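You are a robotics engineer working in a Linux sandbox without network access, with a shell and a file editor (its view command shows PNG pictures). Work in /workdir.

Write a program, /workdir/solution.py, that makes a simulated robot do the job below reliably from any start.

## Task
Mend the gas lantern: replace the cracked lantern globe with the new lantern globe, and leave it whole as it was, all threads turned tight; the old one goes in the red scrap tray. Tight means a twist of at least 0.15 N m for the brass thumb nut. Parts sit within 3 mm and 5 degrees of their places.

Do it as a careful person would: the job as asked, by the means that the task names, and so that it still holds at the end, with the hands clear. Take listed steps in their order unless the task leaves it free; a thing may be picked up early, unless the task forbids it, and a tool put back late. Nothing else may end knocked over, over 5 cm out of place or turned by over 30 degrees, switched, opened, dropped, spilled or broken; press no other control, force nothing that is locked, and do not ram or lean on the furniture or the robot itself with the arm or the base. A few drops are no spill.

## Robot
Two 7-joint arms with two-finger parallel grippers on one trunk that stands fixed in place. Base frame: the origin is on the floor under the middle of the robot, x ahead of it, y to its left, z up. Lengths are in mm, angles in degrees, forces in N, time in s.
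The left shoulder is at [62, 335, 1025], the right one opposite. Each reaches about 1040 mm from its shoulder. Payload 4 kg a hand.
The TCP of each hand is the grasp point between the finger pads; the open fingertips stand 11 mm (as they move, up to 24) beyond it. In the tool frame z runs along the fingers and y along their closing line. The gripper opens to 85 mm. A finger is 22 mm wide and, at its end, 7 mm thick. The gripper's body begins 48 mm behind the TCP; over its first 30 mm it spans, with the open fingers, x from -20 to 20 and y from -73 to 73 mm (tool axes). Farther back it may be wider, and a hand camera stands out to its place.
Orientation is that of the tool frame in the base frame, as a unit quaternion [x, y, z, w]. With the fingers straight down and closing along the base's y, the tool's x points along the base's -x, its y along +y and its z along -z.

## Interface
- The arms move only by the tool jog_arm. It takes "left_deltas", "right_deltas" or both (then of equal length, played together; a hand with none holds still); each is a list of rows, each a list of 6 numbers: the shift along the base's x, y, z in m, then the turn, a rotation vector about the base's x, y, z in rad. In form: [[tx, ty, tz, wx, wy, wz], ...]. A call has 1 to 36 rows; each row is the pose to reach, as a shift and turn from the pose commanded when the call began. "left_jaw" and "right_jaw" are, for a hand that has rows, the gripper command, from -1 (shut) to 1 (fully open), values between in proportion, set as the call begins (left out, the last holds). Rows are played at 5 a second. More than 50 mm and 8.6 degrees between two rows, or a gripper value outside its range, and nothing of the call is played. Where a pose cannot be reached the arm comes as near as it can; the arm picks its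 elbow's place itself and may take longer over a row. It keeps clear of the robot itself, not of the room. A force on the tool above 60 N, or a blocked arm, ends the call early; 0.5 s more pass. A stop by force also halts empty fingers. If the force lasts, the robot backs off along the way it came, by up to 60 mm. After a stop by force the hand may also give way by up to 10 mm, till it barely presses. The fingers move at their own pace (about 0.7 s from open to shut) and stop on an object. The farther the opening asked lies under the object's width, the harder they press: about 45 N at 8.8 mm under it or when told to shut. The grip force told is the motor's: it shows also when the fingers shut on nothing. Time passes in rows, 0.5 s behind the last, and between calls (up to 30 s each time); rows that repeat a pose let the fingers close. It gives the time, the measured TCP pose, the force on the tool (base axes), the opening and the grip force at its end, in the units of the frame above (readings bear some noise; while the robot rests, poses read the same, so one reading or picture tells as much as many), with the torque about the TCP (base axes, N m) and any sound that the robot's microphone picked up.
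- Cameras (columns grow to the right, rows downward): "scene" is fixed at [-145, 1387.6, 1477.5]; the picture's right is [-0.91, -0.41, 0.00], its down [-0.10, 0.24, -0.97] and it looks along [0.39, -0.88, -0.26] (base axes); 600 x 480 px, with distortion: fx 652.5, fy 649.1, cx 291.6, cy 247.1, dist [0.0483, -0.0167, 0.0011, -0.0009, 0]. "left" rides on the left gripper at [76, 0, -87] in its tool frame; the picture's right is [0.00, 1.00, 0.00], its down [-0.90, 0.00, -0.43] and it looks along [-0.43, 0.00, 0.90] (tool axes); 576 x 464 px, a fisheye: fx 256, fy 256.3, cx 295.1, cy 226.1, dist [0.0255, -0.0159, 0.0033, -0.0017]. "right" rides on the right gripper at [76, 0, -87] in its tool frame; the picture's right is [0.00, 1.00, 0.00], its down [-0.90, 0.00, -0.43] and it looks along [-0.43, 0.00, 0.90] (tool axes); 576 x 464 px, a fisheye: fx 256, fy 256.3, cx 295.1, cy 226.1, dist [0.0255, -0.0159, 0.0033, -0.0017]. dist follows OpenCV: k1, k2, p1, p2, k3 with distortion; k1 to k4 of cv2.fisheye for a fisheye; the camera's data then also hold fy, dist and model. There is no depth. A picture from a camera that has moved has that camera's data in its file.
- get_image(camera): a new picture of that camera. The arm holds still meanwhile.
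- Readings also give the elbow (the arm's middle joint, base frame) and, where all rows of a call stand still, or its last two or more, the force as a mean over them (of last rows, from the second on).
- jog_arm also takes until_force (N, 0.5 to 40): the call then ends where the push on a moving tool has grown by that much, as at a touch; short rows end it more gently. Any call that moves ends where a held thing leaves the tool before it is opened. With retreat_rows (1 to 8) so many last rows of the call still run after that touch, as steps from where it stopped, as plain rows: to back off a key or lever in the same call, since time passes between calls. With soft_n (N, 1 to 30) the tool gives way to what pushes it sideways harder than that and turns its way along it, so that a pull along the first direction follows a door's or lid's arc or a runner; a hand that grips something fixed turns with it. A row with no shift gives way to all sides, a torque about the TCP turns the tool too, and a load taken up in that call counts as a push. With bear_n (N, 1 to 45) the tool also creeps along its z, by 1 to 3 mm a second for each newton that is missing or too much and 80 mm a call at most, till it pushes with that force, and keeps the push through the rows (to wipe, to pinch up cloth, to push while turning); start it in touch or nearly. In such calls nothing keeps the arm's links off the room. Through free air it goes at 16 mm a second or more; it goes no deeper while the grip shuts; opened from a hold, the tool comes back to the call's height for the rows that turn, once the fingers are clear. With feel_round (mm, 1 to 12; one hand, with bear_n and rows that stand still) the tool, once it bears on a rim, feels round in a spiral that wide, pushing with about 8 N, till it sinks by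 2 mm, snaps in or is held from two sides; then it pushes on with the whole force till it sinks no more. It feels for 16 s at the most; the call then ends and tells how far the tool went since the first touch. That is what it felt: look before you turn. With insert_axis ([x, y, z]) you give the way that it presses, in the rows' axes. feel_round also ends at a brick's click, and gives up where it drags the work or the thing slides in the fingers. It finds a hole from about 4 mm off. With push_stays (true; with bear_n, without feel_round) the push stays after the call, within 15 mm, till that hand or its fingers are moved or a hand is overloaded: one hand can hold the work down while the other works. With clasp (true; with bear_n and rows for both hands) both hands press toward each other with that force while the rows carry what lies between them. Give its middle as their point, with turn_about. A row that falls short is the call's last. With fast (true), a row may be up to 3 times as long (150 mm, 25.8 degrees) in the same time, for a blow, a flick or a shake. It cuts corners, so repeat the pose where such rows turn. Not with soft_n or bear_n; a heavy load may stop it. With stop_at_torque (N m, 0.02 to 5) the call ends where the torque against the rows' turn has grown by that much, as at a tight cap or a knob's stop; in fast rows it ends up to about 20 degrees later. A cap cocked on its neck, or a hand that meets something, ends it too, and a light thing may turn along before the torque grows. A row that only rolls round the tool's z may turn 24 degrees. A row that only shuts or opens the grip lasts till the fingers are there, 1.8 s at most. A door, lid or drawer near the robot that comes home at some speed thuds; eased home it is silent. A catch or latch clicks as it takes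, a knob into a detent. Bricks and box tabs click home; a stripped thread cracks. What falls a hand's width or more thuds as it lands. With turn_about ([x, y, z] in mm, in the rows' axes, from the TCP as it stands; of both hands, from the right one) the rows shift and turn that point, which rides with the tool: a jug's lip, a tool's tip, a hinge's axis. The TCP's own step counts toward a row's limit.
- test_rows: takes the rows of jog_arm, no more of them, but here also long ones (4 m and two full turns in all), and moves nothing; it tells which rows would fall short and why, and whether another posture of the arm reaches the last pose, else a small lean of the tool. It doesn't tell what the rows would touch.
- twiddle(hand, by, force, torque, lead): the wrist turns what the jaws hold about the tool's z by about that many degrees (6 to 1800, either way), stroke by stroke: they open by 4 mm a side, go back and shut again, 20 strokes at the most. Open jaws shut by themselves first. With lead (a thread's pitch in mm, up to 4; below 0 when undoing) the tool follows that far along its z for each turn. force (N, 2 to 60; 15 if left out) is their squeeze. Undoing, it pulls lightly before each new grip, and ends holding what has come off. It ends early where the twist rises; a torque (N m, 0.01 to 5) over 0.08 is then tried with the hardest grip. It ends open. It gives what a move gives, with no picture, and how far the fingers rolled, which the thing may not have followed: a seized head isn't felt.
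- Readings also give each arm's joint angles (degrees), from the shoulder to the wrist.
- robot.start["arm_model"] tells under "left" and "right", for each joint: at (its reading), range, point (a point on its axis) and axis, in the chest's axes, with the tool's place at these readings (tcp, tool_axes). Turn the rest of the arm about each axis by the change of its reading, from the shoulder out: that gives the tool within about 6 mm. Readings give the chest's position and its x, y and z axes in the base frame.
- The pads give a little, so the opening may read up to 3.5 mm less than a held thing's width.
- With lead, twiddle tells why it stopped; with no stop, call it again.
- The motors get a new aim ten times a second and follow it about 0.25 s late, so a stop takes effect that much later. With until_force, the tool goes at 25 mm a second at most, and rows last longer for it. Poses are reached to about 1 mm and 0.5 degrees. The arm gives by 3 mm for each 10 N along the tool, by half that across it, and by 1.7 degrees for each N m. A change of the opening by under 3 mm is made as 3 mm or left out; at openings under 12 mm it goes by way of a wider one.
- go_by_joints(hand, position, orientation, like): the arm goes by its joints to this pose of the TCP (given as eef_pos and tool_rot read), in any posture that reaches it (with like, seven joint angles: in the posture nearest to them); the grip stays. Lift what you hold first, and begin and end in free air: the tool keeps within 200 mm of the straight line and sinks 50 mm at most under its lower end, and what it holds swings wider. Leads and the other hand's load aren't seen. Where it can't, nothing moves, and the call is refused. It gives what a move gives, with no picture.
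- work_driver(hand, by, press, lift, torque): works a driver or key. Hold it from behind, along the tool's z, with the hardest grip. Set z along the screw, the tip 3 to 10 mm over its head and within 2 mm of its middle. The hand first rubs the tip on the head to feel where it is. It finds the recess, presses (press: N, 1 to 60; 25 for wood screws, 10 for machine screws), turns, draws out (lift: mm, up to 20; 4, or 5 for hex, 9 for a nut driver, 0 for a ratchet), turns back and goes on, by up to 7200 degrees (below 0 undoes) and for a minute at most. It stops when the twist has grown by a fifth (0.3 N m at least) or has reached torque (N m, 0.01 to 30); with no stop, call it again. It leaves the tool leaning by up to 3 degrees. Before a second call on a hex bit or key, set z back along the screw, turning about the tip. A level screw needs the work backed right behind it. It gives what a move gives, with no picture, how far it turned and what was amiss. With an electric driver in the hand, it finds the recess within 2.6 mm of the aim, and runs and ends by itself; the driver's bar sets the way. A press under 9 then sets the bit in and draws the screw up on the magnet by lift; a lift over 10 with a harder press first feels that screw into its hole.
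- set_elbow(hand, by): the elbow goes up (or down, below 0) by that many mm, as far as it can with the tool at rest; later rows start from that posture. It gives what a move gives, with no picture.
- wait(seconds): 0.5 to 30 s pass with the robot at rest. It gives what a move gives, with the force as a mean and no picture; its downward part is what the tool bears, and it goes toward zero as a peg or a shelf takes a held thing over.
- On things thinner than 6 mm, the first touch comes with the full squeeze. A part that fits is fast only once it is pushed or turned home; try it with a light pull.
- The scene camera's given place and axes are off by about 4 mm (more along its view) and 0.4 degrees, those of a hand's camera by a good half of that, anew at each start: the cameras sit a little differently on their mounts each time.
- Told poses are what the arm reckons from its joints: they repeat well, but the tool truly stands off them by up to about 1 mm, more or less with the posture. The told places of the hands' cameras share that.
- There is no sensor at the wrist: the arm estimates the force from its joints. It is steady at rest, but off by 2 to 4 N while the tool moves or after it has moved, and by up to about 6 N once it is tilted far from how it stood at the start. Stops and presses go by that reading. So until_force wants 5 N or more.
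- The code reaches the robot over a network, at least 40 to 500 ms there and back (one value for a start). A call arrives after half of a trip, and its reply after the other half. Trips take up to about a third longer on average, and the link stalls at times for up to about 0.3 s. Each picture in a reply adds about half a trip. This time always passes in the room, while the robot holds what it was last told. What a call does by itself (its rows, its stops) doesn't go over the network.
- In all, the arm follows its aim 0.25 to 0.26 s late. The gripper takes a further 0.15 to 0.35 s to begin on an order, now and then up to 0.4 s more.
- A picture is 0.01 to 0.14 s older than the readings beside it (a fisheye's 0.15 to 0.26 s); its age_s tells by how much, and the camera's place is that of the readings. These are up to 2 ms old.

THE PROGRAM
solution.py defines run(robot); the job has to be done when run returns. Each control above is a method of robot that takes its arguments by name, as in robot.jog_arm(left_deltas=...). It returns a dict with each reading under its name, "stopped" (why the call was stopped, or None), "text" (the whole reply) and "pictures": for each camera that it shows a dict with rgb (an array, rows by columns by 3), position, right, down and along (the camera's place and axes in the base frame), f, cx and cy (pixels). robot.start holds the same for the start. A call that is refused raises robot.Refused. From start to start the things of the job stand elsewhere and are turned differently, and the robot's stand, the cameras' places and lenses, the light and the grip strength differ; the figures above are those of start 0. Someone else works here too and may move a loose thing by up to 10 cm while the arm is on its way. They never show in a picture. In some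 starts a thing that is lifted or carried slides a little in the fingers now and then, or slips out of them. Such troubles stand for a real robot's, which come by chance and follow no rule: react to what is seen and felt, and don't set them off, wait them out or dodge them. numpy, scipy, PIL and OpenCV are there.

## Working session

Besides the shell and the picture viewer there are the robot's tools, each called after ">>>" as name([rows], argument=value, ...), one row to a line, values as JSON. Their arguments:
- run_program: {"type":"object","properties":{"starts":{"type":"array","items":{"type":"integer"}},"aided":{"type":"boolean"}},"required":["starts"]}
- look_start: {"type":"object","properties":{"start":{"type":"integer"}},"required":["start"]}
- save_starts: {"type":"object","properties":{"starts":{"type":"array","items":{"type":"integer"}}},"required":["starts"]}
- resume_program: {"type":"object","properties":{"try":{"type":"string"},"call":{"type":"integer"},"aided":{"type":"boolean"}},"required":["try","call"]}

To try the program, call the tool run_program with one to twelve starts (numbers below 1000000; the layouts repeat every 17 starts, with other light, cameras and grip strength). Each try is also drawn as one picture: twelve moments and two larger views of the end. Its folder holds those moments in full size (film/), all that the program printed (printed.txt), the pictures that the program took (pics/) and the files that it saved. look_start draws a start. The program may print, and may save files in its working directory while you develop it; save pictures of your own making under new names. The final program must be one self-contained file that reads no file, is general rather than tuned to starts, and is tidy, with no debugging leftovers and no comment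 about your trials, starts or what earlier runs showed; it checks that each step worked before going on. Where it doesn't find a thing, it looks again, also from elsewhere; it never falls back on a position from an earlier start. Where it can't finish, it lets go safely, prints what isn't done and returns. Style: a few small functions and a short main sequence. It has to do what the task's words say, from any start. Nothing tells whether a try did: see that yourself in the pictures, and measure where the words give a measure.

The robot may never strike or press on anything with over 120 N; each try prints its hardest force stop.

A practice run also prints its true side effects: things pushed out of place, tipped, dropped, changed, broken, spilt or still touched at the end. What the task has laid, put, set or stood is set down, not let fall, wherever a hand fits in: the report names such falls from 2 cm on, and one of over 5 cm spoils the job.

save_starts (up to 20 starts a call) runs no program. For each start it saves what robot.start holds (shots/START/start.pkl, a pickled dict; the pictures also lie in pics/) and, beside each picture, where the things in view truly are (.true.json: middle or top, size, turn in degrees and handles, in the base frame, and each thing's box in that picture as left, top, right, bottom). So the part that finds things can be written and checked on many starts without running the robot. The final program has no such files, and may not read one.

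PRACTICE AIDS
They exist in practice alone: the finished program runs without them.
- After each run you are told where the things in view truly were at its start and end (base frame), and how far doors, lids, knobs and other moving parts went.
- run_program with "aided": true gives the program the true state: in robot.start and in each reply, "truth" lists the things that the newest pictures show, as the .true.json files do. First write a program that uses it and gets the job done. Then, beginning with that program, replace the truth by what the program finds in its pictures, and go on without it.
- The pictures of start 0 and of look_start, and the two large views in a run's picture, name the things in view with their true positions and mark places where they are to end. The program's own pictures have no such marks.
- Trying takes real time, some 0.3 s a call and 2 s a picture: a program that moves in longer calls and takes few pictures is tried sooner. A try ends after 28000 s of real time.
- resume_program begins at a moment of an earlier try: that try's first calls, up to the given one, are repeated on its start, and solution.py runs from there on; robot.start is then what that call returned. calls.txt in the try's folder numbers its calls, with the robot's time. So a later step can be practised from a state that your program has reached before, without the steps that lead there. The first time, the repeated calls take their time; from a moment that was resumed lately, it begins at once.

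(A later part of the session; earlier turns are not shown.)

>>> run_program(starts=[100,101,102,103,104,105])

```text
start 100: the program ran to its end; ended at 694 s after 335 calls; force stops 0; side effects: none; picture: runs/040_start100/film.png
truly, at the start (base frame, mm): new lantern globe middle [543.0, -119.0, 894.0], turned -150.0 degrees; lantern hood middle [555.0, 0.0, 1046.0], turned -90.0 degrees; brass thumb nut middle [555.0, 0.0, 1066.0], turned -90.0 degrees; cracked lantern globe middle [555.0, 0.0, 1006.0], turned -90.0 degrees; red scrap tray top [534.0, 160.0, 864.0], turned -93.0 degrees; purple gas lantern middle [555.0, 0.0, 964.0], turned -90.0 degrees; red scrap tray middle [534.0, 160.0, 872.0], turned -93.0 degrees
truly, at the end (base frame, mm): new lantern globe middle [553.0, 0.0, 1006.0], turned -151.0 degrees; lantern hood middle [553.0, -1.0, 1046.0], turned -101.0 degrees; brass thumb nut middle [554.0, -1.0, 1066.0], turned 79.0 degrees; cracked lantern globe middle [526.0, 156.0, 898.0], turned -91.0 degrees; red scrap tray top [534.0, 160.0, 864.0], turned -93.0 degrees; purple gas lantern middle [554.0, -1.0, 964.0], turned -91.0 degrees; lantern leaflet middle [739.0, -133.0, 993.0], turned -92.0 degrees; red scrap tray middle [534.0, 160.0, 872.0], turned -93.0 degrees
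truly, parts that move: roti press handle turns from 0 (shut) to 80 (open) degrees: -0 at the start, -0 to -0 on the way, -0 at the end; pressure lamp air pump slides from 0 (shut) to 35 (open) mm: -0 at the start, -0 to -0 on the way, -0 at the end; pressure lamp spark button slides from 0 (shut) to 4 (open) mm: -0 at the start, -0 to -0 on the way, -0 at the end; pressure lamp fuel valve turns from 0 (shut) to 120 (open) degrees: 0 at the start, 0 to 0 on the way, 0 at the end
[694 withdraw ] cam [ 0.9 -0.7  0.4] bench 859.6 pics 63 margins [(0.19, 'hood', 31), (0.21, 'new globe', 43)] cpu 19

start 101: the program ran to its end; ended at 758 s after 341 calls; force stops 0; side effects: none; picture: runs/040_start101/film.png
truly, at the start (base frame, mm): new lantern globe middle [476.0, -181.0, 894.0], turned 26.0 degrees; lantern hood middle [505.0, -50.0, 1046.0], turned -90.0 degrees; brass thumb nut middle [505.0, -50.0, 1066.0], turned -90.0 degrees; cracked lantern globe middle [505.0, -50.0, 1006.0], turned -90.0 degrees; red scrap tray top [558.0, 159.0, 864.0], turned -112.0 degrees; purple gas lantern middle [505.0, -50.0, 964.0], turned -90.0 degrees; red scrap tray middle [558.0, 159.0, 872.0], turned -112.0 degrees; lantern leaflet middle [694.0, -180.0, 993.0], turned -90.0 degrees
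truly, at the end (base frame, mm): new lantern globe middle [505.0, -51.0, 1006.0], turned 30.0 degrees; lantern hood middle [505.0, -51.0, 1046.0], turned -93.0 degrees; brass thumb nut middle [505.0, -51.0, 1066.0], turned 71.0 degrees; cracked lantern globe middle [554.0, 156.0, 898.0], turned -91.0 degrees; red scrap tray top [558.0, 159.0, 864.0], turned -112.0 degrees; purple gas lantern middle [505.0, -51.0, 964.0], turned -91.0 degrees; lantern leaflet middle [694.0, -180.0, 993.0], turned -90.0 degrees
truly, parts that move: roti press handle turns from 0 (shut) to 80 (open) degrees: -0 at the start, -0 to -0 on the way, -0 at the end; pressure lamp air pump slides from 0 (shut) to 35 (open) mm: -0 at the start, -0 to -0 on the way, -0 at the end; pressure lamp spark button slides from 0 (shut) to 4 (open) mm: -0 at the start, -0 to -0 on the way, -0 at the end; coconut press plate slides from 0 (shut) to 122 (open) mm: 0 at the start, 0 to 0 on the way, 0 at the end; coconut press screw wheel turns from 0 (shut) to 360 (open) degrees: 0 at the start, 0 to 0 on the way, 0 at the end; pressure lamp fuel valve turns from 0 (shut) to 120 (open) degrees: 0 at the start, 0 to 0 on the way, 0 at the end
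[758 withdraw ] cam [ 0.3 -2.7  1.3] bench 860.0 pics 66 margins [(0.19, 'hood', 32), (0.2, 'new globe', 42)] cpu 20

start 102: the program ran to its end; ended at 703 s after 337 calls; force stops 0; side effects: none; picture: runs/040_start102/film.png
truly, at the start (base frame, mm): new lantern globe middle [477.0, -134.0, 894.0], turned -145.0 degrees; lantern hood middle [505.0, 0.0, 1046.0], turned -90.0 degrees; brass thumb nut middle [505.0, 0.0, 1066.0], turned -90.0 degrees; cracked lantern globe middle [505.0, 0.0, 1006.0], turned -90.0 degrees; red scrap tray top [596.0, 181.0, 864.0], turned -101.0 degrees; purple gas lantern middle [505.0, 0.0, 964.0], turned -90.0 degrees; lantern leaflet middle [694.0, -130.0, 993.0], turned -90.0 degrees; red scrap tray middle [596.0, 181.0, 872.0], turned -101.0 degrees
truly, at the end (base frame, mm): new lantern globe middle [502.0, -3.0, 1006.0], turned -146.0 degrees; lantern hood middle [502.0, -3.0, 1046.0], turned -90.0 degrees; brass thumb nut middle [503.0, -2.0, 1066.0], turned 83.0 degrees; cracked lantern globe middle [586.0, 177.0, 898.0], turned -90.0 degrees; red scrap tray top [596.0, 181.0, 864.0], turned -101.0 degrees; purple gas lantern middle [503.0, -2.0, 964.0], turned -91.0 degrees; lantern leaflet middle [694.0, -130.0, 993.0], turned -90.0 degrees
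truly, parts that move: roti press handle turns from 0 (shut) to 80 (open) degrees: -0 at the start, -0 to -0 on the way, -0 at the end; pressure lamp spark button slides from 0 (shut) to 4 (open) mm: -0 at the start, -0 to -0 on the way, -0 at the end; pressure lamp air pump slides from 0 (shut) to 35 (open) mm: -0 at the start, -0 to -0 on the way, -0 at the end; pressure lamp fuel valve turns from 0 (shut) to 120 (open) degrees: 0 at the start, 0 to 0 on the way, 0 at the end; coconut press plate slides from 0 (shut) to 122 (open) mm: 0 at the start, 0 to 0 on the way, 0 at the end; coconut press screw wheel turns from 0 (shut) to 360 (open) degrees: 0 at the start, 0 to 0 on the way, 0 at the end
[703 withdraw ] cam [-1.2 -2.1  2.4] bench 859.7 pics 64 margins [(0.14, 'new globe', 44), (0.22, 'new globe', 24)] cpu 20

start 103: the program ran to its end; ended at 714 s after 340 calls; force stops 0; side effects: none; picture: runs/040_start103/film.png
truly, at the start (base frame, mm): new lantern globe middle [532.0, -86.0, 894.0], turned 141.0 degrees; lantern hood middle [505.0, 50.0, 1046.0], turned -90.0 degrees; brass thumb nut middle [505.0, 50.0, 1066.0], turned -90.0 degrees; cracked lantern globe middle [505.0, 50.0, 1006.0], turned -90.0 degrees; red scrap tray top [532.0, 266.0, 864.0], turned -55.0 degrees; purple gas lantern middle [505.0, 50.0, 964.0], turned -90.0 degrees; red scrap tray middle [532.0, 266.0, 872.0], turned -55.0 degrees; lantern leaflet middle [694.0, -80.0, 993.0], turned -90.0 degrees
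truly, at the end (base frame, mm): new lantern globe middle [504.0, 51.0, 1006.0], turned 141.0 degrees; lantern hood middle [505.0, 50.0, 1046.0], turned -90.0 degrees; brass thumb nut middle [504.0, 50.0, 1066.0], turned 88.0 degrees; cracked lantern globe middle [530.0, 262.0, 898.0], turned -90.0 degrees; red scrap tray top [532.0, 266.0, 864.0], turned -55.0 degrees; purple gas lantern middle [504.0, 50.0, 964.0], turned -90.0 degrees; red scrap tray middle [532.0, 266.0, 872.0], turned -55.0 degrees; lantern leaflet middle [694.0, -80.0, 993.0], turned -90.0 degrees
truly, parts that move: roti press handle turns from 0 (shut) to 80 (open) degrees: -0 at the start, -0 to -0 on the way, -0 at the end; pressure lamp air pump slides from 0 (shut) to 35 (open) mm: -0 at the start, -0 to -0 on the way, -0 at the end; pressure lamp spark button slides from 0 (shut) to 4 (open) mm: -0 at the start, -0 to -0 on the way, -0 at the end; pressure lamp fuel valve turns from 0 (shut) to 120 (open) degrees: 0 at the start, 0 to 0 on the way, 0 at the end; coconut press plate slides from 0 (shut) to 122 (open) mm: 0 at the start, 0 to 0 on the way, 0 at the end
[713 withdraw ] cam [ 1.3 -0.8  2.9] bench 859.9 pics 65 margins [(0.14, 'hood', 29), (0.14, 'hood', 31)] cpu 14

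start 104: the program ran to its end; ended at 753 s after 338 calls; force stops 0; side effects: none; picture: runs/040_start104/film.png
truly, at the start (base frame, mm): new lantern globe middle [557.0, -166.0, 894.0], turned -47.0 degrees; lantern hood middle [555.0, 0.0, 1046.0], turned -90.0 degrees; brass thumb nut middle [555.0, 0.0, 1066.0], turned -90.0 degrees; cracked lantern globe middle [555.0, 0.0, 1006.0], turned -90.0 degrees; red scrap tray top [557.0, 232.0, 864.0], turned -77.0 degrees; purple gas lantern middle [555.0, 0.0, 964.0], turned -90.0 degrees; red scrap tray middle [557.0, 232.0, 872.0], turned -77.0 degrees
truly, at the end (base frame, mm): new lantern globe middle [552.0, -1.0, 1006.0], turned -51.0 degrees; lantern hood middle [553.0, -1.0, 1046.0], turned -83.0 degrees; brass thumb nut middle [553.0, 0.0, 1066.0], turned 78.0 degrees; cracked lantern globe middle [549.0, 226.0, 898.0], turned -90.0 degrees; red scrap tray top [557.0, 232.0, 864.0], turned -77.0 degrees; purple gas lantern middle [553.0, 0.0, 964.0], turned -90.0 degrees; lantern leaflet middle [733.0, -137.0, 993.0], turned -89.0 degrees; red scrap tray middle [557.0, 232.0, 872.0], turned -77.0 degrees
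truly, parts that move: roti press handle turns from 0 (shut) to 80 (open) degrees: -0 at the start, -0 to -0 on the way, -0 at the end; pressure lamp air pump slides from 0 (shut) to 35 (open) mm: -0 at the start, -0 to -0 on the way, -0 at the end; pressure lamp spark button slides from 0 (shut) to 4 (open) mm: -0 at the start, -0 to -0 on the way, -0 at the end; pressure lamp fuel valve turns from 0 (shut) to 120 (open) degrees: 0 at the start, 0 to 0 on the way, 0 at the end; coconut press plate slides from 0 (shut) to 122 (open) mm: 0 at the start, 0 to 0 on the way, 0 at the end
[753 withdraw ] cam [-1.2  1.2  3.4] bench 859.9 pics 64 margins [(0.16, 'hood', 31), (0.16, 'new globe', 44)] cpu 20

start 105: the program ran to its end; ended at 652 s after 342 calls; force stops 0; side effects: none; picture: runs/040_start105/film.png
truly, at the start (base frame, mm): new lantern globe middle [474.0, -146.0, 894.0], turned 155.0 degrees; lantern hood middle [505.0, 0.0, 1046.0], turned -90.0 degrees; brass thumb nut middle [505.0, 0.0, 1066.0], turned -90.0 degrees; cracked lantern globe middle [505.0, 0.0, 1006.0], turned -90.0 degrees; red scrap tray top [566.0, 223.0, 864.0], turned -107.0 degrees; purple gas lantern middle [505.0, 0.0, 964.0], turned -90.0 degrees; red scrap tray middle [566.0, 223.0, 872.0], turned -107.0 degrees
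truly, at the end (base frame, mm): new lantern globe middle [504.0, 2.0, 1006.0], turned 156.0 degrees; lantern hood middle [505.0, 1.0, 1046.0], turned -89.0 degrees; brass thumb nut middle [505.0, 1.0, 1066.0], turned 111.0 degrees; cracked lantern globe middle [562.0, 220.0, 898.0], turned -89.0 degrees; red scrap tray top [566.0, 223.0, 864.0], turned -107.0 degrees; purple gas lantern middle [505.0, 1.0, 965.0], turned -89.0 degrees; lantern leaflet middle [694.0, -130.0, 993.0], turned -90.0 degrees; red scrap tray middle [566.0, 223.0, 872.0], turned -107.0 degrees
truly, parts that move: roti press handle turns from 0 (shut) to 80 (open) degrees: -0 at the start, -0 to -0 on the way, -0 at the end; pressure lamp air pump slides from 0 (shut) to 35 (open) mm: -0 at the start, -0 to -0 on the way, -0 at the end; pressure lamp spark button slides from 0 (shut) to 4 (open) mm: -0 at the start, -0 to -0 on the way, -0 at the end; pressure lamp fuel valve turns from 0 (shut) to 120 (open) degrees: 0 at the start, 0 to 0 on the way, 0 at the end; coconut press plate slides from 0 (shut) to 122 (open) mm: 0 at the start, 0 to 0 on the way, 0 at the end; coconut press screw wheel turns from 0 (shut) to 360 (open) degrees: 0 at the start, 0 to 0 on the way, 0 at the end
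[652 withdraw ] cam [-3.5 -0.6  4.3] bench 859.8 pics 66 margins [(0.18, 'new globe', 29), (0.21, 'new globe', 25)] cpu 19
```

```bash
cd /workdir; ls runs | tail -7; for s in 100 101 102 103 104 105; do echo == $s; grep -n "twiddle\|torque asked\|'torque'" runs/040_start$s/log.txt | cut -c1-420 | tail -3; done
```

```text
039_start32
040_start100
040_start101
040_start102
040_start103
040_start104
040_start105
== 100
479:c321 661.1 r [ 553.8   -0.2 1086. ] h14 l-0 w 40.9 F [ 0.8 -1.1  1.5] j [ 34  43   2  35  -2 102 -19] {'hand': 'right', 'by': 720, 'force': 15, 'torque': 0.25, 'lead': 1} STOP fingers rolled: 392.0 | strokes: 5 | stopped: the twist at the wrist rose to the torque asked for
480:c322 673.0 r [ 553.6   -0.1 1086.1] h12 l-0 w 38.8 F [-0.5 -2.3 -0.4] j [ 34  43   3  35  -2 102 -21] {'hand': 'right', 'by': 720, 'force': 15, 'torque': 0.25, 'lead': 1} STOP fingers rolled: 1.0 | strokes: 2 | stopped: the twist at the wrist rose to the torque asked for
== 101
485:c327 721.5 r [ 504.9  -51.4 1086.9] h6 l-0 w 40.8 F [-0.2 -2.7  1.5] j [ 36  30   9  58  -4  92 -23] {'hand': 'right', 'by': 720, 'force': 15, 'torque': 0.25, 'lead': 1} STOP fingers rolled: 402.0 | strokes: 5 | stopped: the twist at the wrist rose to the torque asked for
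486:c328 733.8 r [ 505.   -51.2 1087. ] h4 l-0 w 38.8 F [-2.  -0.6  0. ] j [ 36  30   9  58  -5  92 -25] {'hand': 'right', 'by': 720, 'force': 15, 'torque': 0.25, 'lead': 1} STOP fingers rolled: 1.0 | strokes: 2 | stopped: the twist at the wrist rose to the torque asked for
== 102
481:c323 669.3 r [ 502.    -1.8 1084.2] h16 l-0 w 41.6 F [-1.  -0.3  2. ] j [ 38  35   2  51  -1  94 -20] {'hand': 'right', 'by': 720, 'force': 15, 'torque': 0.25, 'lead': 1} STOP fingers rolled: 393.0 | strokes: 5 | stopped: the twist at the wrist rose to the torque asked for
482:c324 681.4 r [ 501.7   -1.9 1084.3] h16 l-0 w 40.0 F [-2.7  1.2  2.1] j [ 37  34   2  51  -1  95 -20] {'hand': 'right', 'by': 720, 'force': 15, 'torque': 0.25, 'lead': 1} STOP fingers rolled: 0.0 | strokes: 2 | stopped: the twist at the wrist rose to the torque asked for
== 103
481:c326 679.6 r [ 504.5   50.5 1084.7] h26 l-0 w 41.6 F [0.1 1.1 0.9] j [ 40  41   0  40   0  99 -14] {'hand': 'right', 'by': 720, 'force': 15, 'torque': 0.25, 'lead': 1} STOP fingers rolled: 393.0 | strokes: 5 | stopped: the twist at the wrist rose to the torque asked for
482:c327 692.0 r [ 504.5   50.3 1084.9] h21 l-0 w 40.0 F [0.  1.4 1.4] j [ 40  41   0  40   0 100 -19] {'hand': 'right', 'by': 720, 'force': 15, 'torque': 0.25, 'lead': 1} STOP fingers rolled: 1.0 | strokes: 2 | stopped: the twist at the wrist rose to the torque asked for
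== 104
482:c324 717.7 r [ 552.9   -0.4 1085.9] h11 l0 w 41.0 F [-0.6 -0.4 -0.3] j [ 34  42   1  37  -1 100 -22] {'hand': 'right', 'by': 720, 'force': 15, 'torque': 0.25, 'lead': 1} STOP fingers rolled: 393.0 | strokes: 5 | stopped: the twist at the wrist rose to the torque asked for
483:c325 729.9 r [ 552.7   -0.2 1086.1] h11 l0 w 39.5 F [-0.9  0.1 -1. ] j [ 34  42   1  37  -1 100 -22] {'hand': 'right', 'by': 720, 'force': 15, 'torque': 0.25, 'lead': 1} STOP fingers rolled: 2.0 | strokes: 2 | stopped: the twist at the wrist rose to the torque asked for
== 105
486:c328 620.8 r [ 505.4    0.6 1086.6] h3 l-0 w 42.0 F [ 0.4 -0.7 -0.9] j [ 40  35   8  50  -4  96 -31] {'hand': 'right', 'by': 720, 'force': 15, 'torque': 0.25, 'lead': 1} STOP fingers rolled: 403.0 | strokes: 5 | stopped: the twist at the wrist rose to the torque asked for
487:c329 632.9 r [ 505.6    0.4 1086.8] h-1 l-0 w 38.9 F [-1.4  0.4  1.1] j [ 40  35   8  50  -5  96 -34] {'hand': 'right', 'by': 720, 'force': 15, 'torque': 0.25, 'lead': 1} STOP fingers rolled: 2.0 | strokes: 2 | stopped: the twist at the wrist rose to the torque asked for
```

View /workdir/runs/040_start102/film.png

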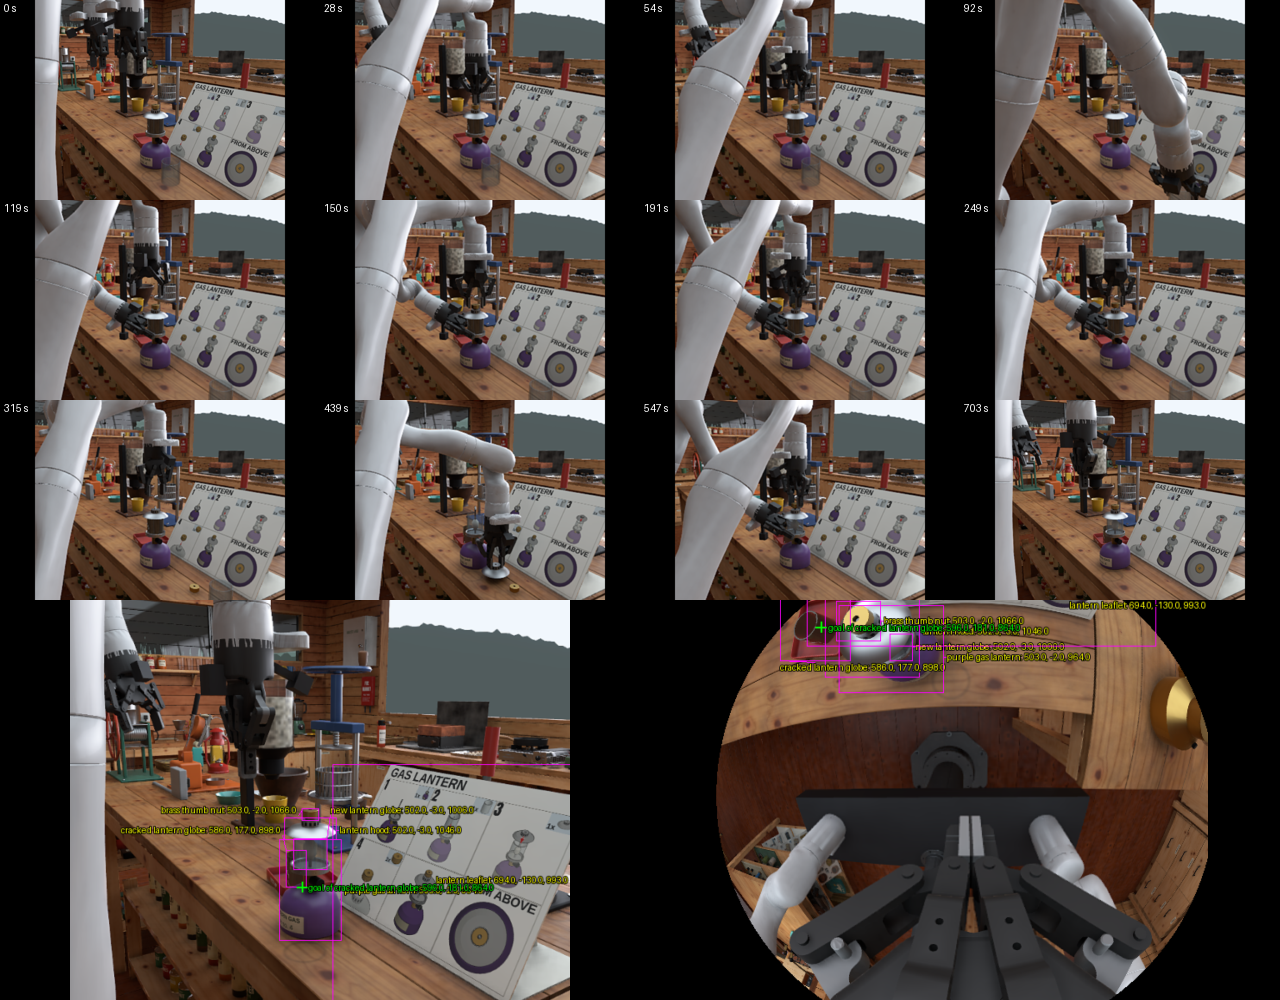

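>>> run_program(starts=[106,107,108,109,110,111,112,113,114,115,116,117])

```text
start 106: the program ran to its end; ended at 691 s after 345 calls; force stops 0; side effects: none; picture: runs/041_start106/film.png
truly, at the start (base frame, mm): new lantern globe middle [501.0, -188.0, 894.0], turned -16.0 degrees; lantern hood middle [505.0, -50.0, 1046.0], turned -90.0 degrees; brass thumb nut middle [505.0, -50.0, 1066.0], turned -90.0 degrees; cracked lantern globe middle [505.0, -50.0, 1006.0], turned -90.0 degrees; red scrap tray top [604.0, 115.0, 864.0], turned -93.0 degrees; purple gas lantern middle [505.0, -50.0, 964.0], turned -90.0 degrees
truly, at the end (base frame, mm): new lantern globe middle [504.0, -50.0, 1006.0], turned -16.0 degrees; lantern hood middle [504.0, -51.0, 1046.0], turned -86.0 degrees; brass thumb nut middle [504.0, -50.0, 1066.0], turned 68.0 degrees; cracked lantern globe middle [599.0, 113.0, 898.0], turned -90.0 degrees; red scrap tray top [604.0, 115.0, 864.0], turned -93.0 degrees; purple gas lantern middle [504.0, -50.0, 964.0], turned -91.0 degrees; lantern leaflet middle [694.0, -180.0, 993.0], turned -90.0 degrees
truly, parts that move: roti press handle turns from 0 (shut) to 80 (open) degrees: -0 at the start, -0 to -0 on the way, -0 at the end; pressure lamp air pump slides from 0 (shut) to 35 (open) mm: -0 at the start, -0 to -0 on the way, -0 at the end; pressure lamp spark button slides from 0 (shut) to 4 (open) mm: -0 at the start, -0 to -0 on the way, -0 at the end; coconut press plate slides from 0 (shut) to 122 (open) mm: 0 at the start, 0 to 0 on the way, 0 at the end; coconut press screw wheel turns from 0 (shut) to 360 (open) degrees: 0 at the start, 0 to 0 on the way, 0 at the end; pressure lamp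 fuel valve turns from 0 (shut) to 120 (open) degrees: 0 at the start, 0 to 0 on the way, 0 at the end
[436 seat hood] MISS 13.1
[691 withdraw ] cam [-2.1  1.7 -1.3] bench 859.4 pics 66 margins [(0.03, 'hood', 31), (0.21, 'new globe', 28)] cpu 20

start 107: the program ran to its end; ended at 675 s after 345 calls; force stops 0; side effects: none; picture: runs/041_start107/film.png
truly, at the start (base frame, mm): new lantern globe middle [554.0, -237.0, 894.0], turned -109.0 degrees; lantern hood middle [555.0, -50.0, 1046.0], turned -90.0 degrees; brass thumb nut middle [555.0, -50.0, 1066.0], turned -90.0 degrees; cracked lantern globe middle [555.0, -50.0, 1006.0], turned -90.0 degrees; red scrap tray top [640.0, 184.0, 864.0], turned -84.0 degrees; purple gas lantern middle [555.0, -50.0, 964.0], turned -90.0 degrees; red scrap tray middle [640.0, 184.0, 872.0], turned -84.0 degrees
truly, at the end (base frame, mm): new lantern globe middle [554.0, -52.0, 1006.0], turned -108.0 degrees; lantern hood middle [554.0, -51.0, 1046.0], turned -92.0 degrees; brass thumb nut middle [554.0, -51.0, 1066.0], turned 74.0 degrees; cracked lantern globe middle [633.0, 177.0, 898.0], turned -90.0 degrees; red scrap tray top [640.0, 184.0, 864.0], turned -84.0 degrees; purple gas lantern middle [554.0, -51.0, 964.0], turned -91.0 degrees; lantern leaflet middle [744.0, -180.0, 993.0], turned -90.0 degrees
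truly, parts that move: roti press handle turns from 0 (shut) to 80 (open) degrees: -0 at the start, -0 to -0 on the way, -0 at the end; pressure lamp air pump slides from 0 (shut) to 35 (open) mm: -0 at the start, -0 to -0 on the way, -0 at the end; pressure lamp spark button slides from 0 (shut) to 4 (open) mm: -0 at the start, -0 to -0 on the way, -0 at the end; coconut press plate slides from 0 (shut) to 122 (open) mm: 0 at the start, 0 to 0 on the way, 0 at the end; coconut press screw wheel turns from 0 (shut) to 360 (open) degrees: 0 at the start, 0 to 0 on the way, 0 at the end; pressure lamp fuel valve turns from 0 (shut) to 120 (open) degrees: 0 at the start, 0 to 0 on the way, 0 at the end
[401 seat hood] Mishap: the fingers missed the hood.
[675 withdraw ] cam [1.1 0.1 3. ] bench 858.6 pics 65 margins [(0.15, 'new globe', 42), (0.18, 'new globe', 38)] cpu 15

start 108: the program ran to its end; ended at 787 s after 343 calls; force stops 0; side effects: none; picture: runs/041_start108/film.png
truly, at the start (base frame, mm): new lantern globe middle [560.0, -248.0, 894.0], turned -122.0 degrees; lantern hood middle [555.0, -100.0, 1046.0], turned -90.0 degrees; brass thumb nut middle [555.0, -100.0, 1066.0], turned -90.0 degrees; cracked lantern globe middle [555.0, -100.0, 1006.0], turned -90.0 degrees; red scrap tray top [617.0, 120.0, 864.0], turned -127.0 degrees; purple gas lantern middle [555.0, -100.0, 964.0], turned -90.0 degrees; red scrap tray middle [617.0, 120.0, 872.0], turned -127.0 degrees
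truly, at the end (base frame, mm): new lantern globe middle [554.0, -100.0, 1006.0], turned -123.0 degrees; lantern hood middle [554.0, -100.0, 1046.0], turned -90.0 degrees; brass thumb nut middle [554.0, -99.0, 1066.0], turned 72.0 degrees; cracked lantern globe middle [614.0, 116.0, 898.0], turned -90.0 degrees; red scrap tray top [617.0, 120.0, 864.0], turned -127.0 degrees; purple gas lantern middle [554.0, -99.0, 964.0], turned -90.0 degrees; lantern leaflet middle [733.0, -233.0, 993.0], turned -88.0 degrees
truly, parts that move: roti press handle turns from 0 (shut) to 80 (open) degrees: -0 at the start, -0 to -0 on the way, -0 at the end; pressure lamp air pump slides from 0 (shut) to 35 (open) mm: -0 at the start, -0 to -0 on the way, -0 at the end; pressure lamp spark button slides from 0 (shut) to 4 (open) mm: -0 at the start, -0 to -0 on the way, -0 at the end; coconut press plate slides from 0 (shut) to 122 (open) mm: 0 at the start, 0 to 0 on the way, 0 at the end; pressure lamp fuel valve turns from 0 (shut) to 120 (open) degrees: 0 at the start, 0 to 0 on the way, 0 at the end
[460 seat new globe] SLIDE [-2.7 -2.1 -4.2]
[787 withdraw ] cam [-0.5 -2.4  1.7] bench 859.9 pics 66 margins [(0.02, 'new globe', 45), (0.23, 'hood', 32)] cpu 20

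start 109: the program ran to its end; ended at 670 s after 349 calls; force stops 0; side effects: none; picture: runs/041_start109/film.png
truly, at the start (base frame, mm): new lantern globe middle [579.0, -235.0, 894.0], turned 31.0 degrees; lantern hood middle [605.0, -100.0, 1046.0], turned -90.0 degrees; brass thumb nut middle [605.0, -100.0, 1066.0], turned -90.0 degrees; cracked lantern globe middle [605.0, -100.0, 1006.0], turned -90.0 degrees; red scrap tray top [651.0, 92.0, 864.0], turned -89.0 degrees; purple gas lantern middle [605.0, -100.0, 964.0], turned -90.0 degrees; red scrap tray middle [651.0, 92.0, 872.0], turned -89.0 degrees
truly, at the end (base frame, mm): new lantern globe middle [601.0, -101.0, 1006.0], turned 40.0 degrees; lantern hood middle [603.0, -102.0, 1046.0], turned -78.0 degrees; brass thumb nut middle [602.0, -101.0, 1066.0], turned 70.0 degrees; cracked lantern globe middle [642.0, 88.0, 898.0], turned -90.0 degrees; red scrap tray top [651.0, 92.0, 864.0], turned -89.0 degrees; purple gas lantern middle [602.0, -101.0, 964.0], turned -90.0 degrees; lantern leaflet middle [794.0, -230.0, 993.0], turned -90.0 degrees
truly, parts that move: roti press handle turns from 0 (shut) to 80 (open) degrees: -0 at the start, -0 to -0 on the way, -0 at the end; pressure lamp air pump slides from 0 (shut) to 35 (open) mm: -0 at the start, -0 to -0 on the way, -0 at the end; pressure lamp spark button slides from 0 (shut) to 4 (open) mm: -0 at the start, -0 to -0 on the way, -0 at the end; coconut press plate slides from 0 (shut) to 122 (open) mm: 0 at the start, 0 to 0 on the way, 0 at the end; pressure lamp fuel valve turns from 0 (shut) to 120 (open) degrees: 0 at the start, 0 to 0 on the way, 0 at the end
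[361 seat new globe] Mishap: the fingers missed the new globe.
[670 withdraw ] cam [-0.2  0.9  3. ] bench 859.3 pics 67 margins [(0.17, 'new globe', 47), (0.24, 'hood', 31)] cpu 21

start 110: the program ran to its end; ended at 650 s after 342 calls; force stops 0; side effects: none; picture: runs/041_start110/film.png
truly, at the start (base frame, mm): new lantern globe middle [618.0, -254.0, 894.0], turned -83.0 degrees; lantern hood middle [605.0, -100.0, 1046.0], turned -90.0 degrees; brass thumb nut middle [605.0, -100.0, 1066.0], turned -90.0 degrees; cracked lantern globe middle [605.0, -100.0, 1006.0], turned -90.0 degrees; red scrap tray top [655.0, 98.0, 864.0], turned -61.0 degrees; purple gas lantern middle [605.0, -100.0, 964.0], turned -90.0 degrees
truly, at the end (base frame, mm): new lantern globe middle [608.0, -98.0, 1006.0], turned -82.0 degrees; lantern hood middle [608.0, -98.0, 1046.0], turned -96.0 degrees; brass thumb nut middle [608.0, -98.0, 1066.0], turned 69.0 degrees; cracked lantern globe middle [651.0, 94.0, 898.0], turned -90.0 degrees; red scrap tray top [655.0, 98.0, 864.0], turned -61.0 degrees; purple gas lantern middle [608.0, -98.0, 964.0], turned -89.0 degrees; lantern leaflet middle [783.0, -234.0, 993.0], turned -89.0 degrees
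truly, parts that move: roti press handle turns from 0 (shut) to 80 (open) degrees: -0 at the start, -0 to -0 on the way, -0 at the end; pressure lamp air pump slides from 0 (shut) to 35 (open) mm: -0 at the start, -0 to -0 on the way, -0 at the end; pressure lamp spark button slides from 0 (shut) to 4 (open) mm: -0 at the start, -0 to -0 on the way, -0 at the end; coconut press plate slides from 0 (shut) to 122 (open) mm: 0 at the start, 0 to 0 on the way, 0 at the end; pressure lamp fuel valve turns from 0 (shut) to 120 (open) degrees: 0 at the start, 0 to 0 on the way, 0 at the end
[650 withdraw ] cam [ 2.7  2.6 -3.1] bench 860.3 pics 66 margins [(0.2, 'new globe', 46), (0.21, 'new globe', 25)] cpu 14

start 111: the program ran to its end; ended at 688 s after 348 calls; force stops 0; side effects: none; picture: runs/041_start111/film.png
truly, at the start (base frame, mm): new lantern globe middle [545.0, -242.0, 894.0], turned -13.0 degrees; lantern hood middle [555.0, -100.0, 1046.0], turned -90.0 degrees; brass thumb nut middle [555.0, -100.0, 1066.0], turned -90.0 degrees; cracked lantern globe middle [555.0, -100.0, 1006.0], turned -90.0 degrees; red scrap tray top [554.0, 128.0, 864.0], turned -109.0 degrees; red scrap tray middle [554.0, 128.0, 872.0], turned -109.0 degrees; purple gas lantern middle [555.0, -100.0, 964.0], turned -90.0 degrees
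truly, at the end (base frame, mm): new lantern globe middle [556.0, -100.0, 1006.0], turned -10.0 degrees; lantern hood middle [556.0, -99.0, 1046.0], turned -92.0 degrees; brass thumb nut middle [556.0, -99.0, 1066.0], turned 70.0 degrees; cracked lantern globe middle [555.0, 122.0, 898.0], turned -90.0 degrees; red scrap tray top [554.0, 128.0, 864.0], turned -109.0 degrees; purple gas lantern middle [556.0, -99.0, 964.0], turned -89.0 degrees; lantern leaflet middle [744.0, -230.0, 993.0], turned -90.0 degrees
truly, parts that move: roti press handle turns from 0 (shut) to 80 (open) degrees: -0 at the start, -0 to -0 on the way, -0 at the end; pressure lamp air pump slides from 0 (shut) to 35 (open) mm: -0 at the start, -0 to -0 on the way, -0 at the end; pressure lamp spark button slides from 0 (shut) to 4 (open) mm: -0 at the start, -0 to -0 on the way, -0 at the end; pressure lamp fuel valve turns from 0 (shut) to 120 (open) degrees: 0 at the start, 0 to 0 on the way, 0 at the end; coconut press plate slides from 0 (shut) to 122 (open) mm: 0 at the start, 0 to 0 on the way, 0 at the end
[70 park new globe] Mishap: the new globe is no longer where it was.
[688 withdraw ] cam [ 1.6 -0.7 -2.7] bench 859.2 pics 68 margins [(0.08, 'hood', 35), (0.23, 'new globe', 44)] cpu 21

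start 112: the program ran to its end; ended at 720 s after 336 calls; force stops 0; side effects: none; picture: runs/041_start112/film.png
truly, at the start (base frame, mm): new lantern globe middle [556.0, -172.0, 894.0], turned 67.0 degrees; lantern hood middle [555.0, -50.0, 1046.0], turned -90.0 degrees; brass thumb nut middle [555.0, -50.0, 1066.0], turned -90.0 degrees; cracked lantern globe middle [555.0, -50.0, 1006.0], turned -90.0 degrees; red scrap tray top [553.0, 190.0, 864.0], turned -78.0 degrees; purple gas lantern middle [555.0, -50.0, 964.0], turned -90.0 degrees; red scrap tray middle [553.0, 190.0, 872.0], turned -78.0 degrees
truly, at the end (base frame, mm): new lantern globe middle [557.0, -48.0, 1006.0], turned 67.0 degrees; lantern hood middle [557.0, -47.0, 1046.0], turned -88.0 degrees; brass thumb nut middle [557.0, -47.0, 1066.0], turned 67.0 degrees; cracked lantern globe middle [543.0, 184.0, 898.0], turned -90.0 degrees; red scrap tray top [553.0, 190.0, 864.0], turned -78.0 degrees; purple gas lantern middle [557.0, -47.0, 964.0], turned -89.0 degrees; lantern leaflet middle [744.0, -180.0, 993.0], turned -90.0 degrees; red scrap tray middle [553.0, 190.0, 872.0], turned -78.0 degrees
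truly, parts that move: roti press handle turns from 0 (shut) to 80 (open) degrees: -0 at the start, -0 to -0 on the way, -0 at the end; pressure lamp air pump slides from 0 (shut) to 35 (open) mm: -0 at the start, -0 to -0 on the way, -0 at the end; pressure lamp spark button slides from 0 (shut) to 4 (open) mm: -0 at the start, -0 to -0 on the way, -0 at the end; coconut press plate slides from 0 (shut) to 122 (open) mm: 0 at the start, 0 to 0 on the way, 0 at the end; pressure lamp fuel valve turns from 0 (shut) to 120 (open) degrees: 0 at the start, 0 to 0 on the way, 0 at the end
[720 withdraw ] cam [-0.4 -1.1 -0.5] bench 859.7 pics 63 margins [(0.13, 'new globe', 43), (0.17, 'cracked globe', 33)] cpu 20

start 113: the program ran to its end; ended at 778 s after 333 calls; force stops 0; side effects: none; picture: runs/041_start113/film.png
truly, at the start (base frame, mm): new lantern globe middle [527.0, -262.0, 894.0], turned -146.0 degrees; lantern hood middle [505.0, -50.0, 1046.0], turned -90.0 degrees; brass thumb nut middle [505.0, -50.0, 1066.0], turned -90.0 degrees; cracked lantern globe middle [505.0, -50.0, 1006.0], turned -90.0 degrees; red scrap tray top [600.0, 179.0, 864.0], turned -99.0 degrees; purple gas lantern middle [505.0, -50.0, 964.0], turned -90.0 degrees; red scrap tray middle [600.0, 179.0, 872.0], turned -99.0 degrees; lantern leaflet middle [690.0, -187.0, 993.0], turned -92.0 degrees
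truly, at the end (base frame, mm): new lantern globe middle [506.0, -49.0, 1006.0], turned -146.0 degrees; lantern hood middle [506.0, -48.0, 1046.0], turned -89.0 degrees; brass thumb nut middle [506.0, -48.0, 1066.0], turned 83.0 degrees; cracked lantern globe middle [592.0, 175.0, 898.0], turned -90.0 degrees; red scrap tray top [600.0, 179.0, 864.0], turned -99.0 degrees; purple gas lantern middle [506.0, -48.0, 965.0], turned -90.0 degrees; lantern leaflet middle [690.0, -187.0, 993.0], turned -92.0 degrees
truly, parts that move: roti press handle turns from 0 (shut) to 80 (open) degrees: -0 at the start, -0 to -0 on the way, -0 at the end; pressure lamp air pump slides from 0 (shut) to 35 (open) mm: -0 at the start, -0 to -0 on the way, -0 at the end; pressure lamp spark button slides from 0 (shut) to 4 (open) mm: -0 at the start, -0 to -0 on the way, -0 at the end; coconut press plate slides from 0 (shut) to 122 (open) mm: 0 at the start, 0 to 0 on the way, 0 at the end; pressure lamp fuel valve turns from 0 (shut) to 120 (open) degrees: 0 at the start, 0 to 0 on the way, 0 at the end
[777 withdraw ] cam [ 2.3  3.2 -2.8] bench 859.9 pics 62 margins [(0.14, 'hood', 30), (0.2, 'new globe', 23)] cpu 14

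start 114: the program ran to its end; ended at 818 s after 348 calls; force stops 0; side effects: none; picture: runs/041_start114/film.png
truly, at the start (base frame, mm): new lantern globe middle [508.0, -160.0, 894.0], turned -101.0 degrees; lantern hood middle [505.0, -50.0, 1046.0], turned -90.0 degrees; brass thumb nut middle [505.0, -50.0, 1066.0], turned -90.0 degrees; cracked lantern globe middle [505.0, -50.0, 1006.0], turned -90.0 degrees; red scrap tray top [593.0, 121.0, 864.0], turned -85.0 degrees; purple gas lantern middle [505.0, -50.0, 964.0], turned -90.0 degrees; red scrap tray middle [593.0, 121.0, 872.0], turned -85.0 degrees; lantern leaflet middle [694.0, -180.0, 993.0], turned -90.0 degrees
truly, at the end (base frame, mm): new lantern globe middle [504.0, -50.0, 1006.0], turned -102.0 degrees; lantern hood middle [504.0, -50.0, 1046.0], turned -89.0 degrees; brass thumb nut middle [503.0, -50.0, 1066.0], turned 74.0 degrees; cracked lantern globe middle [585.0, 114.0, 898.0], turned -91.0 degrees; red scrap tray top [593.0, 121.0, 864.0], turned -85.0 degrees; purple gas lantern middle [503.0, -50.0, 964.0], turned -91.0 degrees; lantern leaflet middle [694.0, -180.0, 993.0], turned -90.0 degrees
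truly, parts that move: roti press handle turns from 0 (shut) to 80 (open) degrees: -0 at the start, -0 to -0 on the way, -0 at the end; pressure lamp air pump slides from 0 (shut) to 35 (open) mm: -0 at the start, -0 to -0 on the way, -0 at the end; pressure lamp spark button slides from 0 (shut) to 4 (open) mm: -0 at the start, -0 to -0 on the way, -0 at the end; coconut press plate slides from 0 (shut) to 122 (open) mm: 0 at the start, 0 to 0 on the way, 0 at the end; pressure lamp fuel valve turns from 0 (shut) to 120 (open) degrees: 0 at the start, 0 to 0 on the way, 0 at the end
[441 seat new globe] Mishap: the new globe is no longer where it was.
[818 withdraw ] cam [-0.3  1.3 -2.3] bench 859.4 pics 68 margins [(0.11, 'hood', 31), (0.2, 'cracked globe', 33)] cpu 21

start 115: the program ran to its end; ended at 710 s after 348 calls; force stops 0; side effects: none; picture: runs/041_start115/film.png
truly, at the start (base frame, mm): new lantern globe middle [497.0, -207.0, 894.0], turned -3.0 degrees; lantern hood middle [505.0, -50.0, 1046.0], turned -90.0 degrees; brass thumb nut middle [505.0, -50.0, 1066.0], turned -90.0 degrees; cracked lantern globe middle [505.0, -50.0, 1006.0], turned -90.0 degrees; red scrap tray top [600.0, 125.0, 864.0], turned -91.0 degrees; purple gas lantern middle [505.0, -50.0, 964.0], turned -90.0 degrees; red scrap tray middle [600.0, 125.0, 872.0], turned -91.0 degrees; lantern leaflet middle [694.0, -180.0, 993.0], turned -90.0 degrees
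truly, at the end (base frame, mm): new lantern globe middle [506.0, -49.0, 1006.0], turned 0.0 degrees; lantern hood middle [506.0, -49.0, 1046.0], turned -85.0 degrees; brass thumb nut middle [506.0, -49.0, 1066.0], turned 94.0 degrees; cracked lantern globe middle [596.0, 120.0, 898.0], turned -90.0 degrees; red scrap tray top [600.0, 125.0, 864.0], turned -91.0 degrees; purple gas lantern middle [506.0, -49.0, 964.0], turned -90.0 degrees; lantern leaflet middle [694.0, -180.0, 993.0], turned -90.0 degrees
truly, parts that move: roti press handle turns from 0 (shut) to 80 (open) degrees: -0 at the start, -0 to -0 on the way, -0 at the end; pressure lamp air pump slides from 0 (shut) to 35 (open) mm: -0 at the start, -0 to -0 on the way, -0 at the end; pressure lamp spark button slides from 0 (shut) to 4 (open) mm: -0 at the start, -0 to -0 on the way, -0 at the end; pressure lamp fuel valve turns from 0 (shut) to 120 (open) degrees: 0 at the start, 0 to 0 on the way, 0 at the end; coconut press plate slides from 0 (shut) to 122 (open) mm: 0 at the start, 0 to 0 on the way, 0 at the end; coconut press screw wheel turns from 0 (shut) to 360 (open) degrees: 0 at the start, 0 to 0 on the way, 0 at the end
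[75 park new globe] Mishap: the new globe is no longer where it was.
[710 withdraw ] cam [-2.7 -1.2  2.4] bench 859.6 pics 68 margins [(0.15, 'hood', 35), (0.15, 'new globe', 32)] cpu 22

start 116: the program ran to its end; ended at 656 s after 337 calls; force stops 0; side effects: none; picture: runs/041_start116/film.png
truly, at the start (base frame, mm): new lantern globe middle [526.0, -131.0, 894.0], turned -166.0 degrees; lantern hood middle [505.0, 0.0, 1046.0], turned -90.0 degrees; brass thumb nut middle [505.0, 0.0, 1066.0], turned -90.0 degrees; cracked lantern globe middle [505.0, 0.0, 1006.0], turned -90.0 degrees; red scrap tray top [603.0, 183.0, 864.0], turned -82.0 degrees; purple gas lantern middle [505.0, 0.0, 964.0], turned -90.0 degrees; lantern leaflet middle [692.0, -134.0, 993.0], turned -90.0 degrees; red scrap tray middle [603.0, 183.0, 872.0], turned -82.0 degrees
truly, at the end (base frame, mm): new lantern globe middle [504.0, -2.0, 1006.0], turned -163.0 degrees; lantern hood middle [505.0, -1.0, 1046.0], turned -96.0 degrees; brass thumb nut middle [504.0, -1.0, 1066.0], turned 88.0 degrees; cracked lantern globe middle [591.0, 175.0, 898.0], turned -90.0 degrees; red scrap tray top [603.0, 183.0, 864.0], turned -82.0 degrees; purple gas lantern middle [504.0, -1.0, 964.0], turned -91.0 degrees; lantern leaflet middle [692.0, -134.0, 993.0], turned -90.0 degrees
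truly, parts that move: roti press handle turns from 0 (shut) to 80 (open) degrees: -0 at the start, -0 to -0 on the way, -0 at the end; pressure lamp air pump slides from 0 (shut) to 35 (open) mm: -0 at the start, -0 to -0 on the way, -0 at the end; pressure lamp spark button slides from 0 (shut) to 4 (open) mm: -0 at the start, -0 to -0 on the way, -0 at the end; pressure lamp fuel valve turns from 0 (shut) to 120 (open) degrees: 0 at the start, 0 to 0 on the way, 0 at the end; coconut press plate slides from 0 (shut) to 122 (open) mm: 0 at the start, 0 to 0 on the way, 0 at the end
[656 withdraw ] cam [-2.3  1.9  3. ] bench 859.3 pics 64 margins [(0.22, 'hood', 31), (0.22, 'new globe', 44)] cpu 20

start 117: the program ran to its end; ended at 707 s after 337 calls; force stops 0; side effects: none; picture: runs/041_start117/film.png
truly, at the start (base frame, mm): new lantern globe middle [543.0, -119.0, 894.0], turned -150.0 degrees; lantern hood middle [555.0, 0.0, 1046.0], turned -90.0 degrees; brass thumb nut middle [555.0, 0.0, 1066.0], turned -90.0 degrees; cracked lantern globe middle [555.0, 0.0, 1006.0], turned -90.0 degrees; red scrap tray top [534.0, 160.0, 864.0], turned -93.0 degrees; purple gas lantern middle [555.0, 0.0, 964.0], turned -90.0 degrees; red scrap tray middle [534.0, 160.0, 872.0], turned -93.0 degrees
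truly, at the end (base frame, mm): new lantern globe middle [553.0, -1.0, 1006.0], turned -150.0 degrees; lantern hood middle [553.0, -1.0, 1046.0], turned -83.0 degrees; brass thumb nut middle [553.0, -1.0, 1066.0], turned 77.0 degrees; cracked lantern globe middle [532.0, 152.0, 898.0], turned -90.0 degrees; red scrap tray top [534.0, 160.0, 864.0], turned -93.0 degrees; purple gas lantern middle [553.0, -1.0, 964.0], turned -91.0 degrees; lantern leaflet middle [739.0, -134.0, 993.0], turned -92.0 degrees; red scrap tray middle [534.0, 160.0, 872.0], turned -93.0 degrees
truly, parts that move: roti press handle turns from 0 (shut) to 80 (open) degrees: -0 at the start, -0 to -0 on the way, -0 at the end; pressure lamp air pump slides from 0 (shut) to 35 (open) mm: -0 at the start, -0 to -0 on the way, -0 at the end; pressure lamp spark button slides from 0 (shut) to 4 (open) mm: -0 at the start, -0 to -0 on the way, -0 at the end; pressure lamp fuel valve turns from 0 (shut) to 120 (open) degrees: 0 at the start, 0 to 0 on the way, 0 at the end
[707 withdraw ] cam [0.9 1.  4.8] bench 859.7 pics 64 margins [(0.22, 'hood', 30), (0.22, 'new globe', 44)] cpu 14
```

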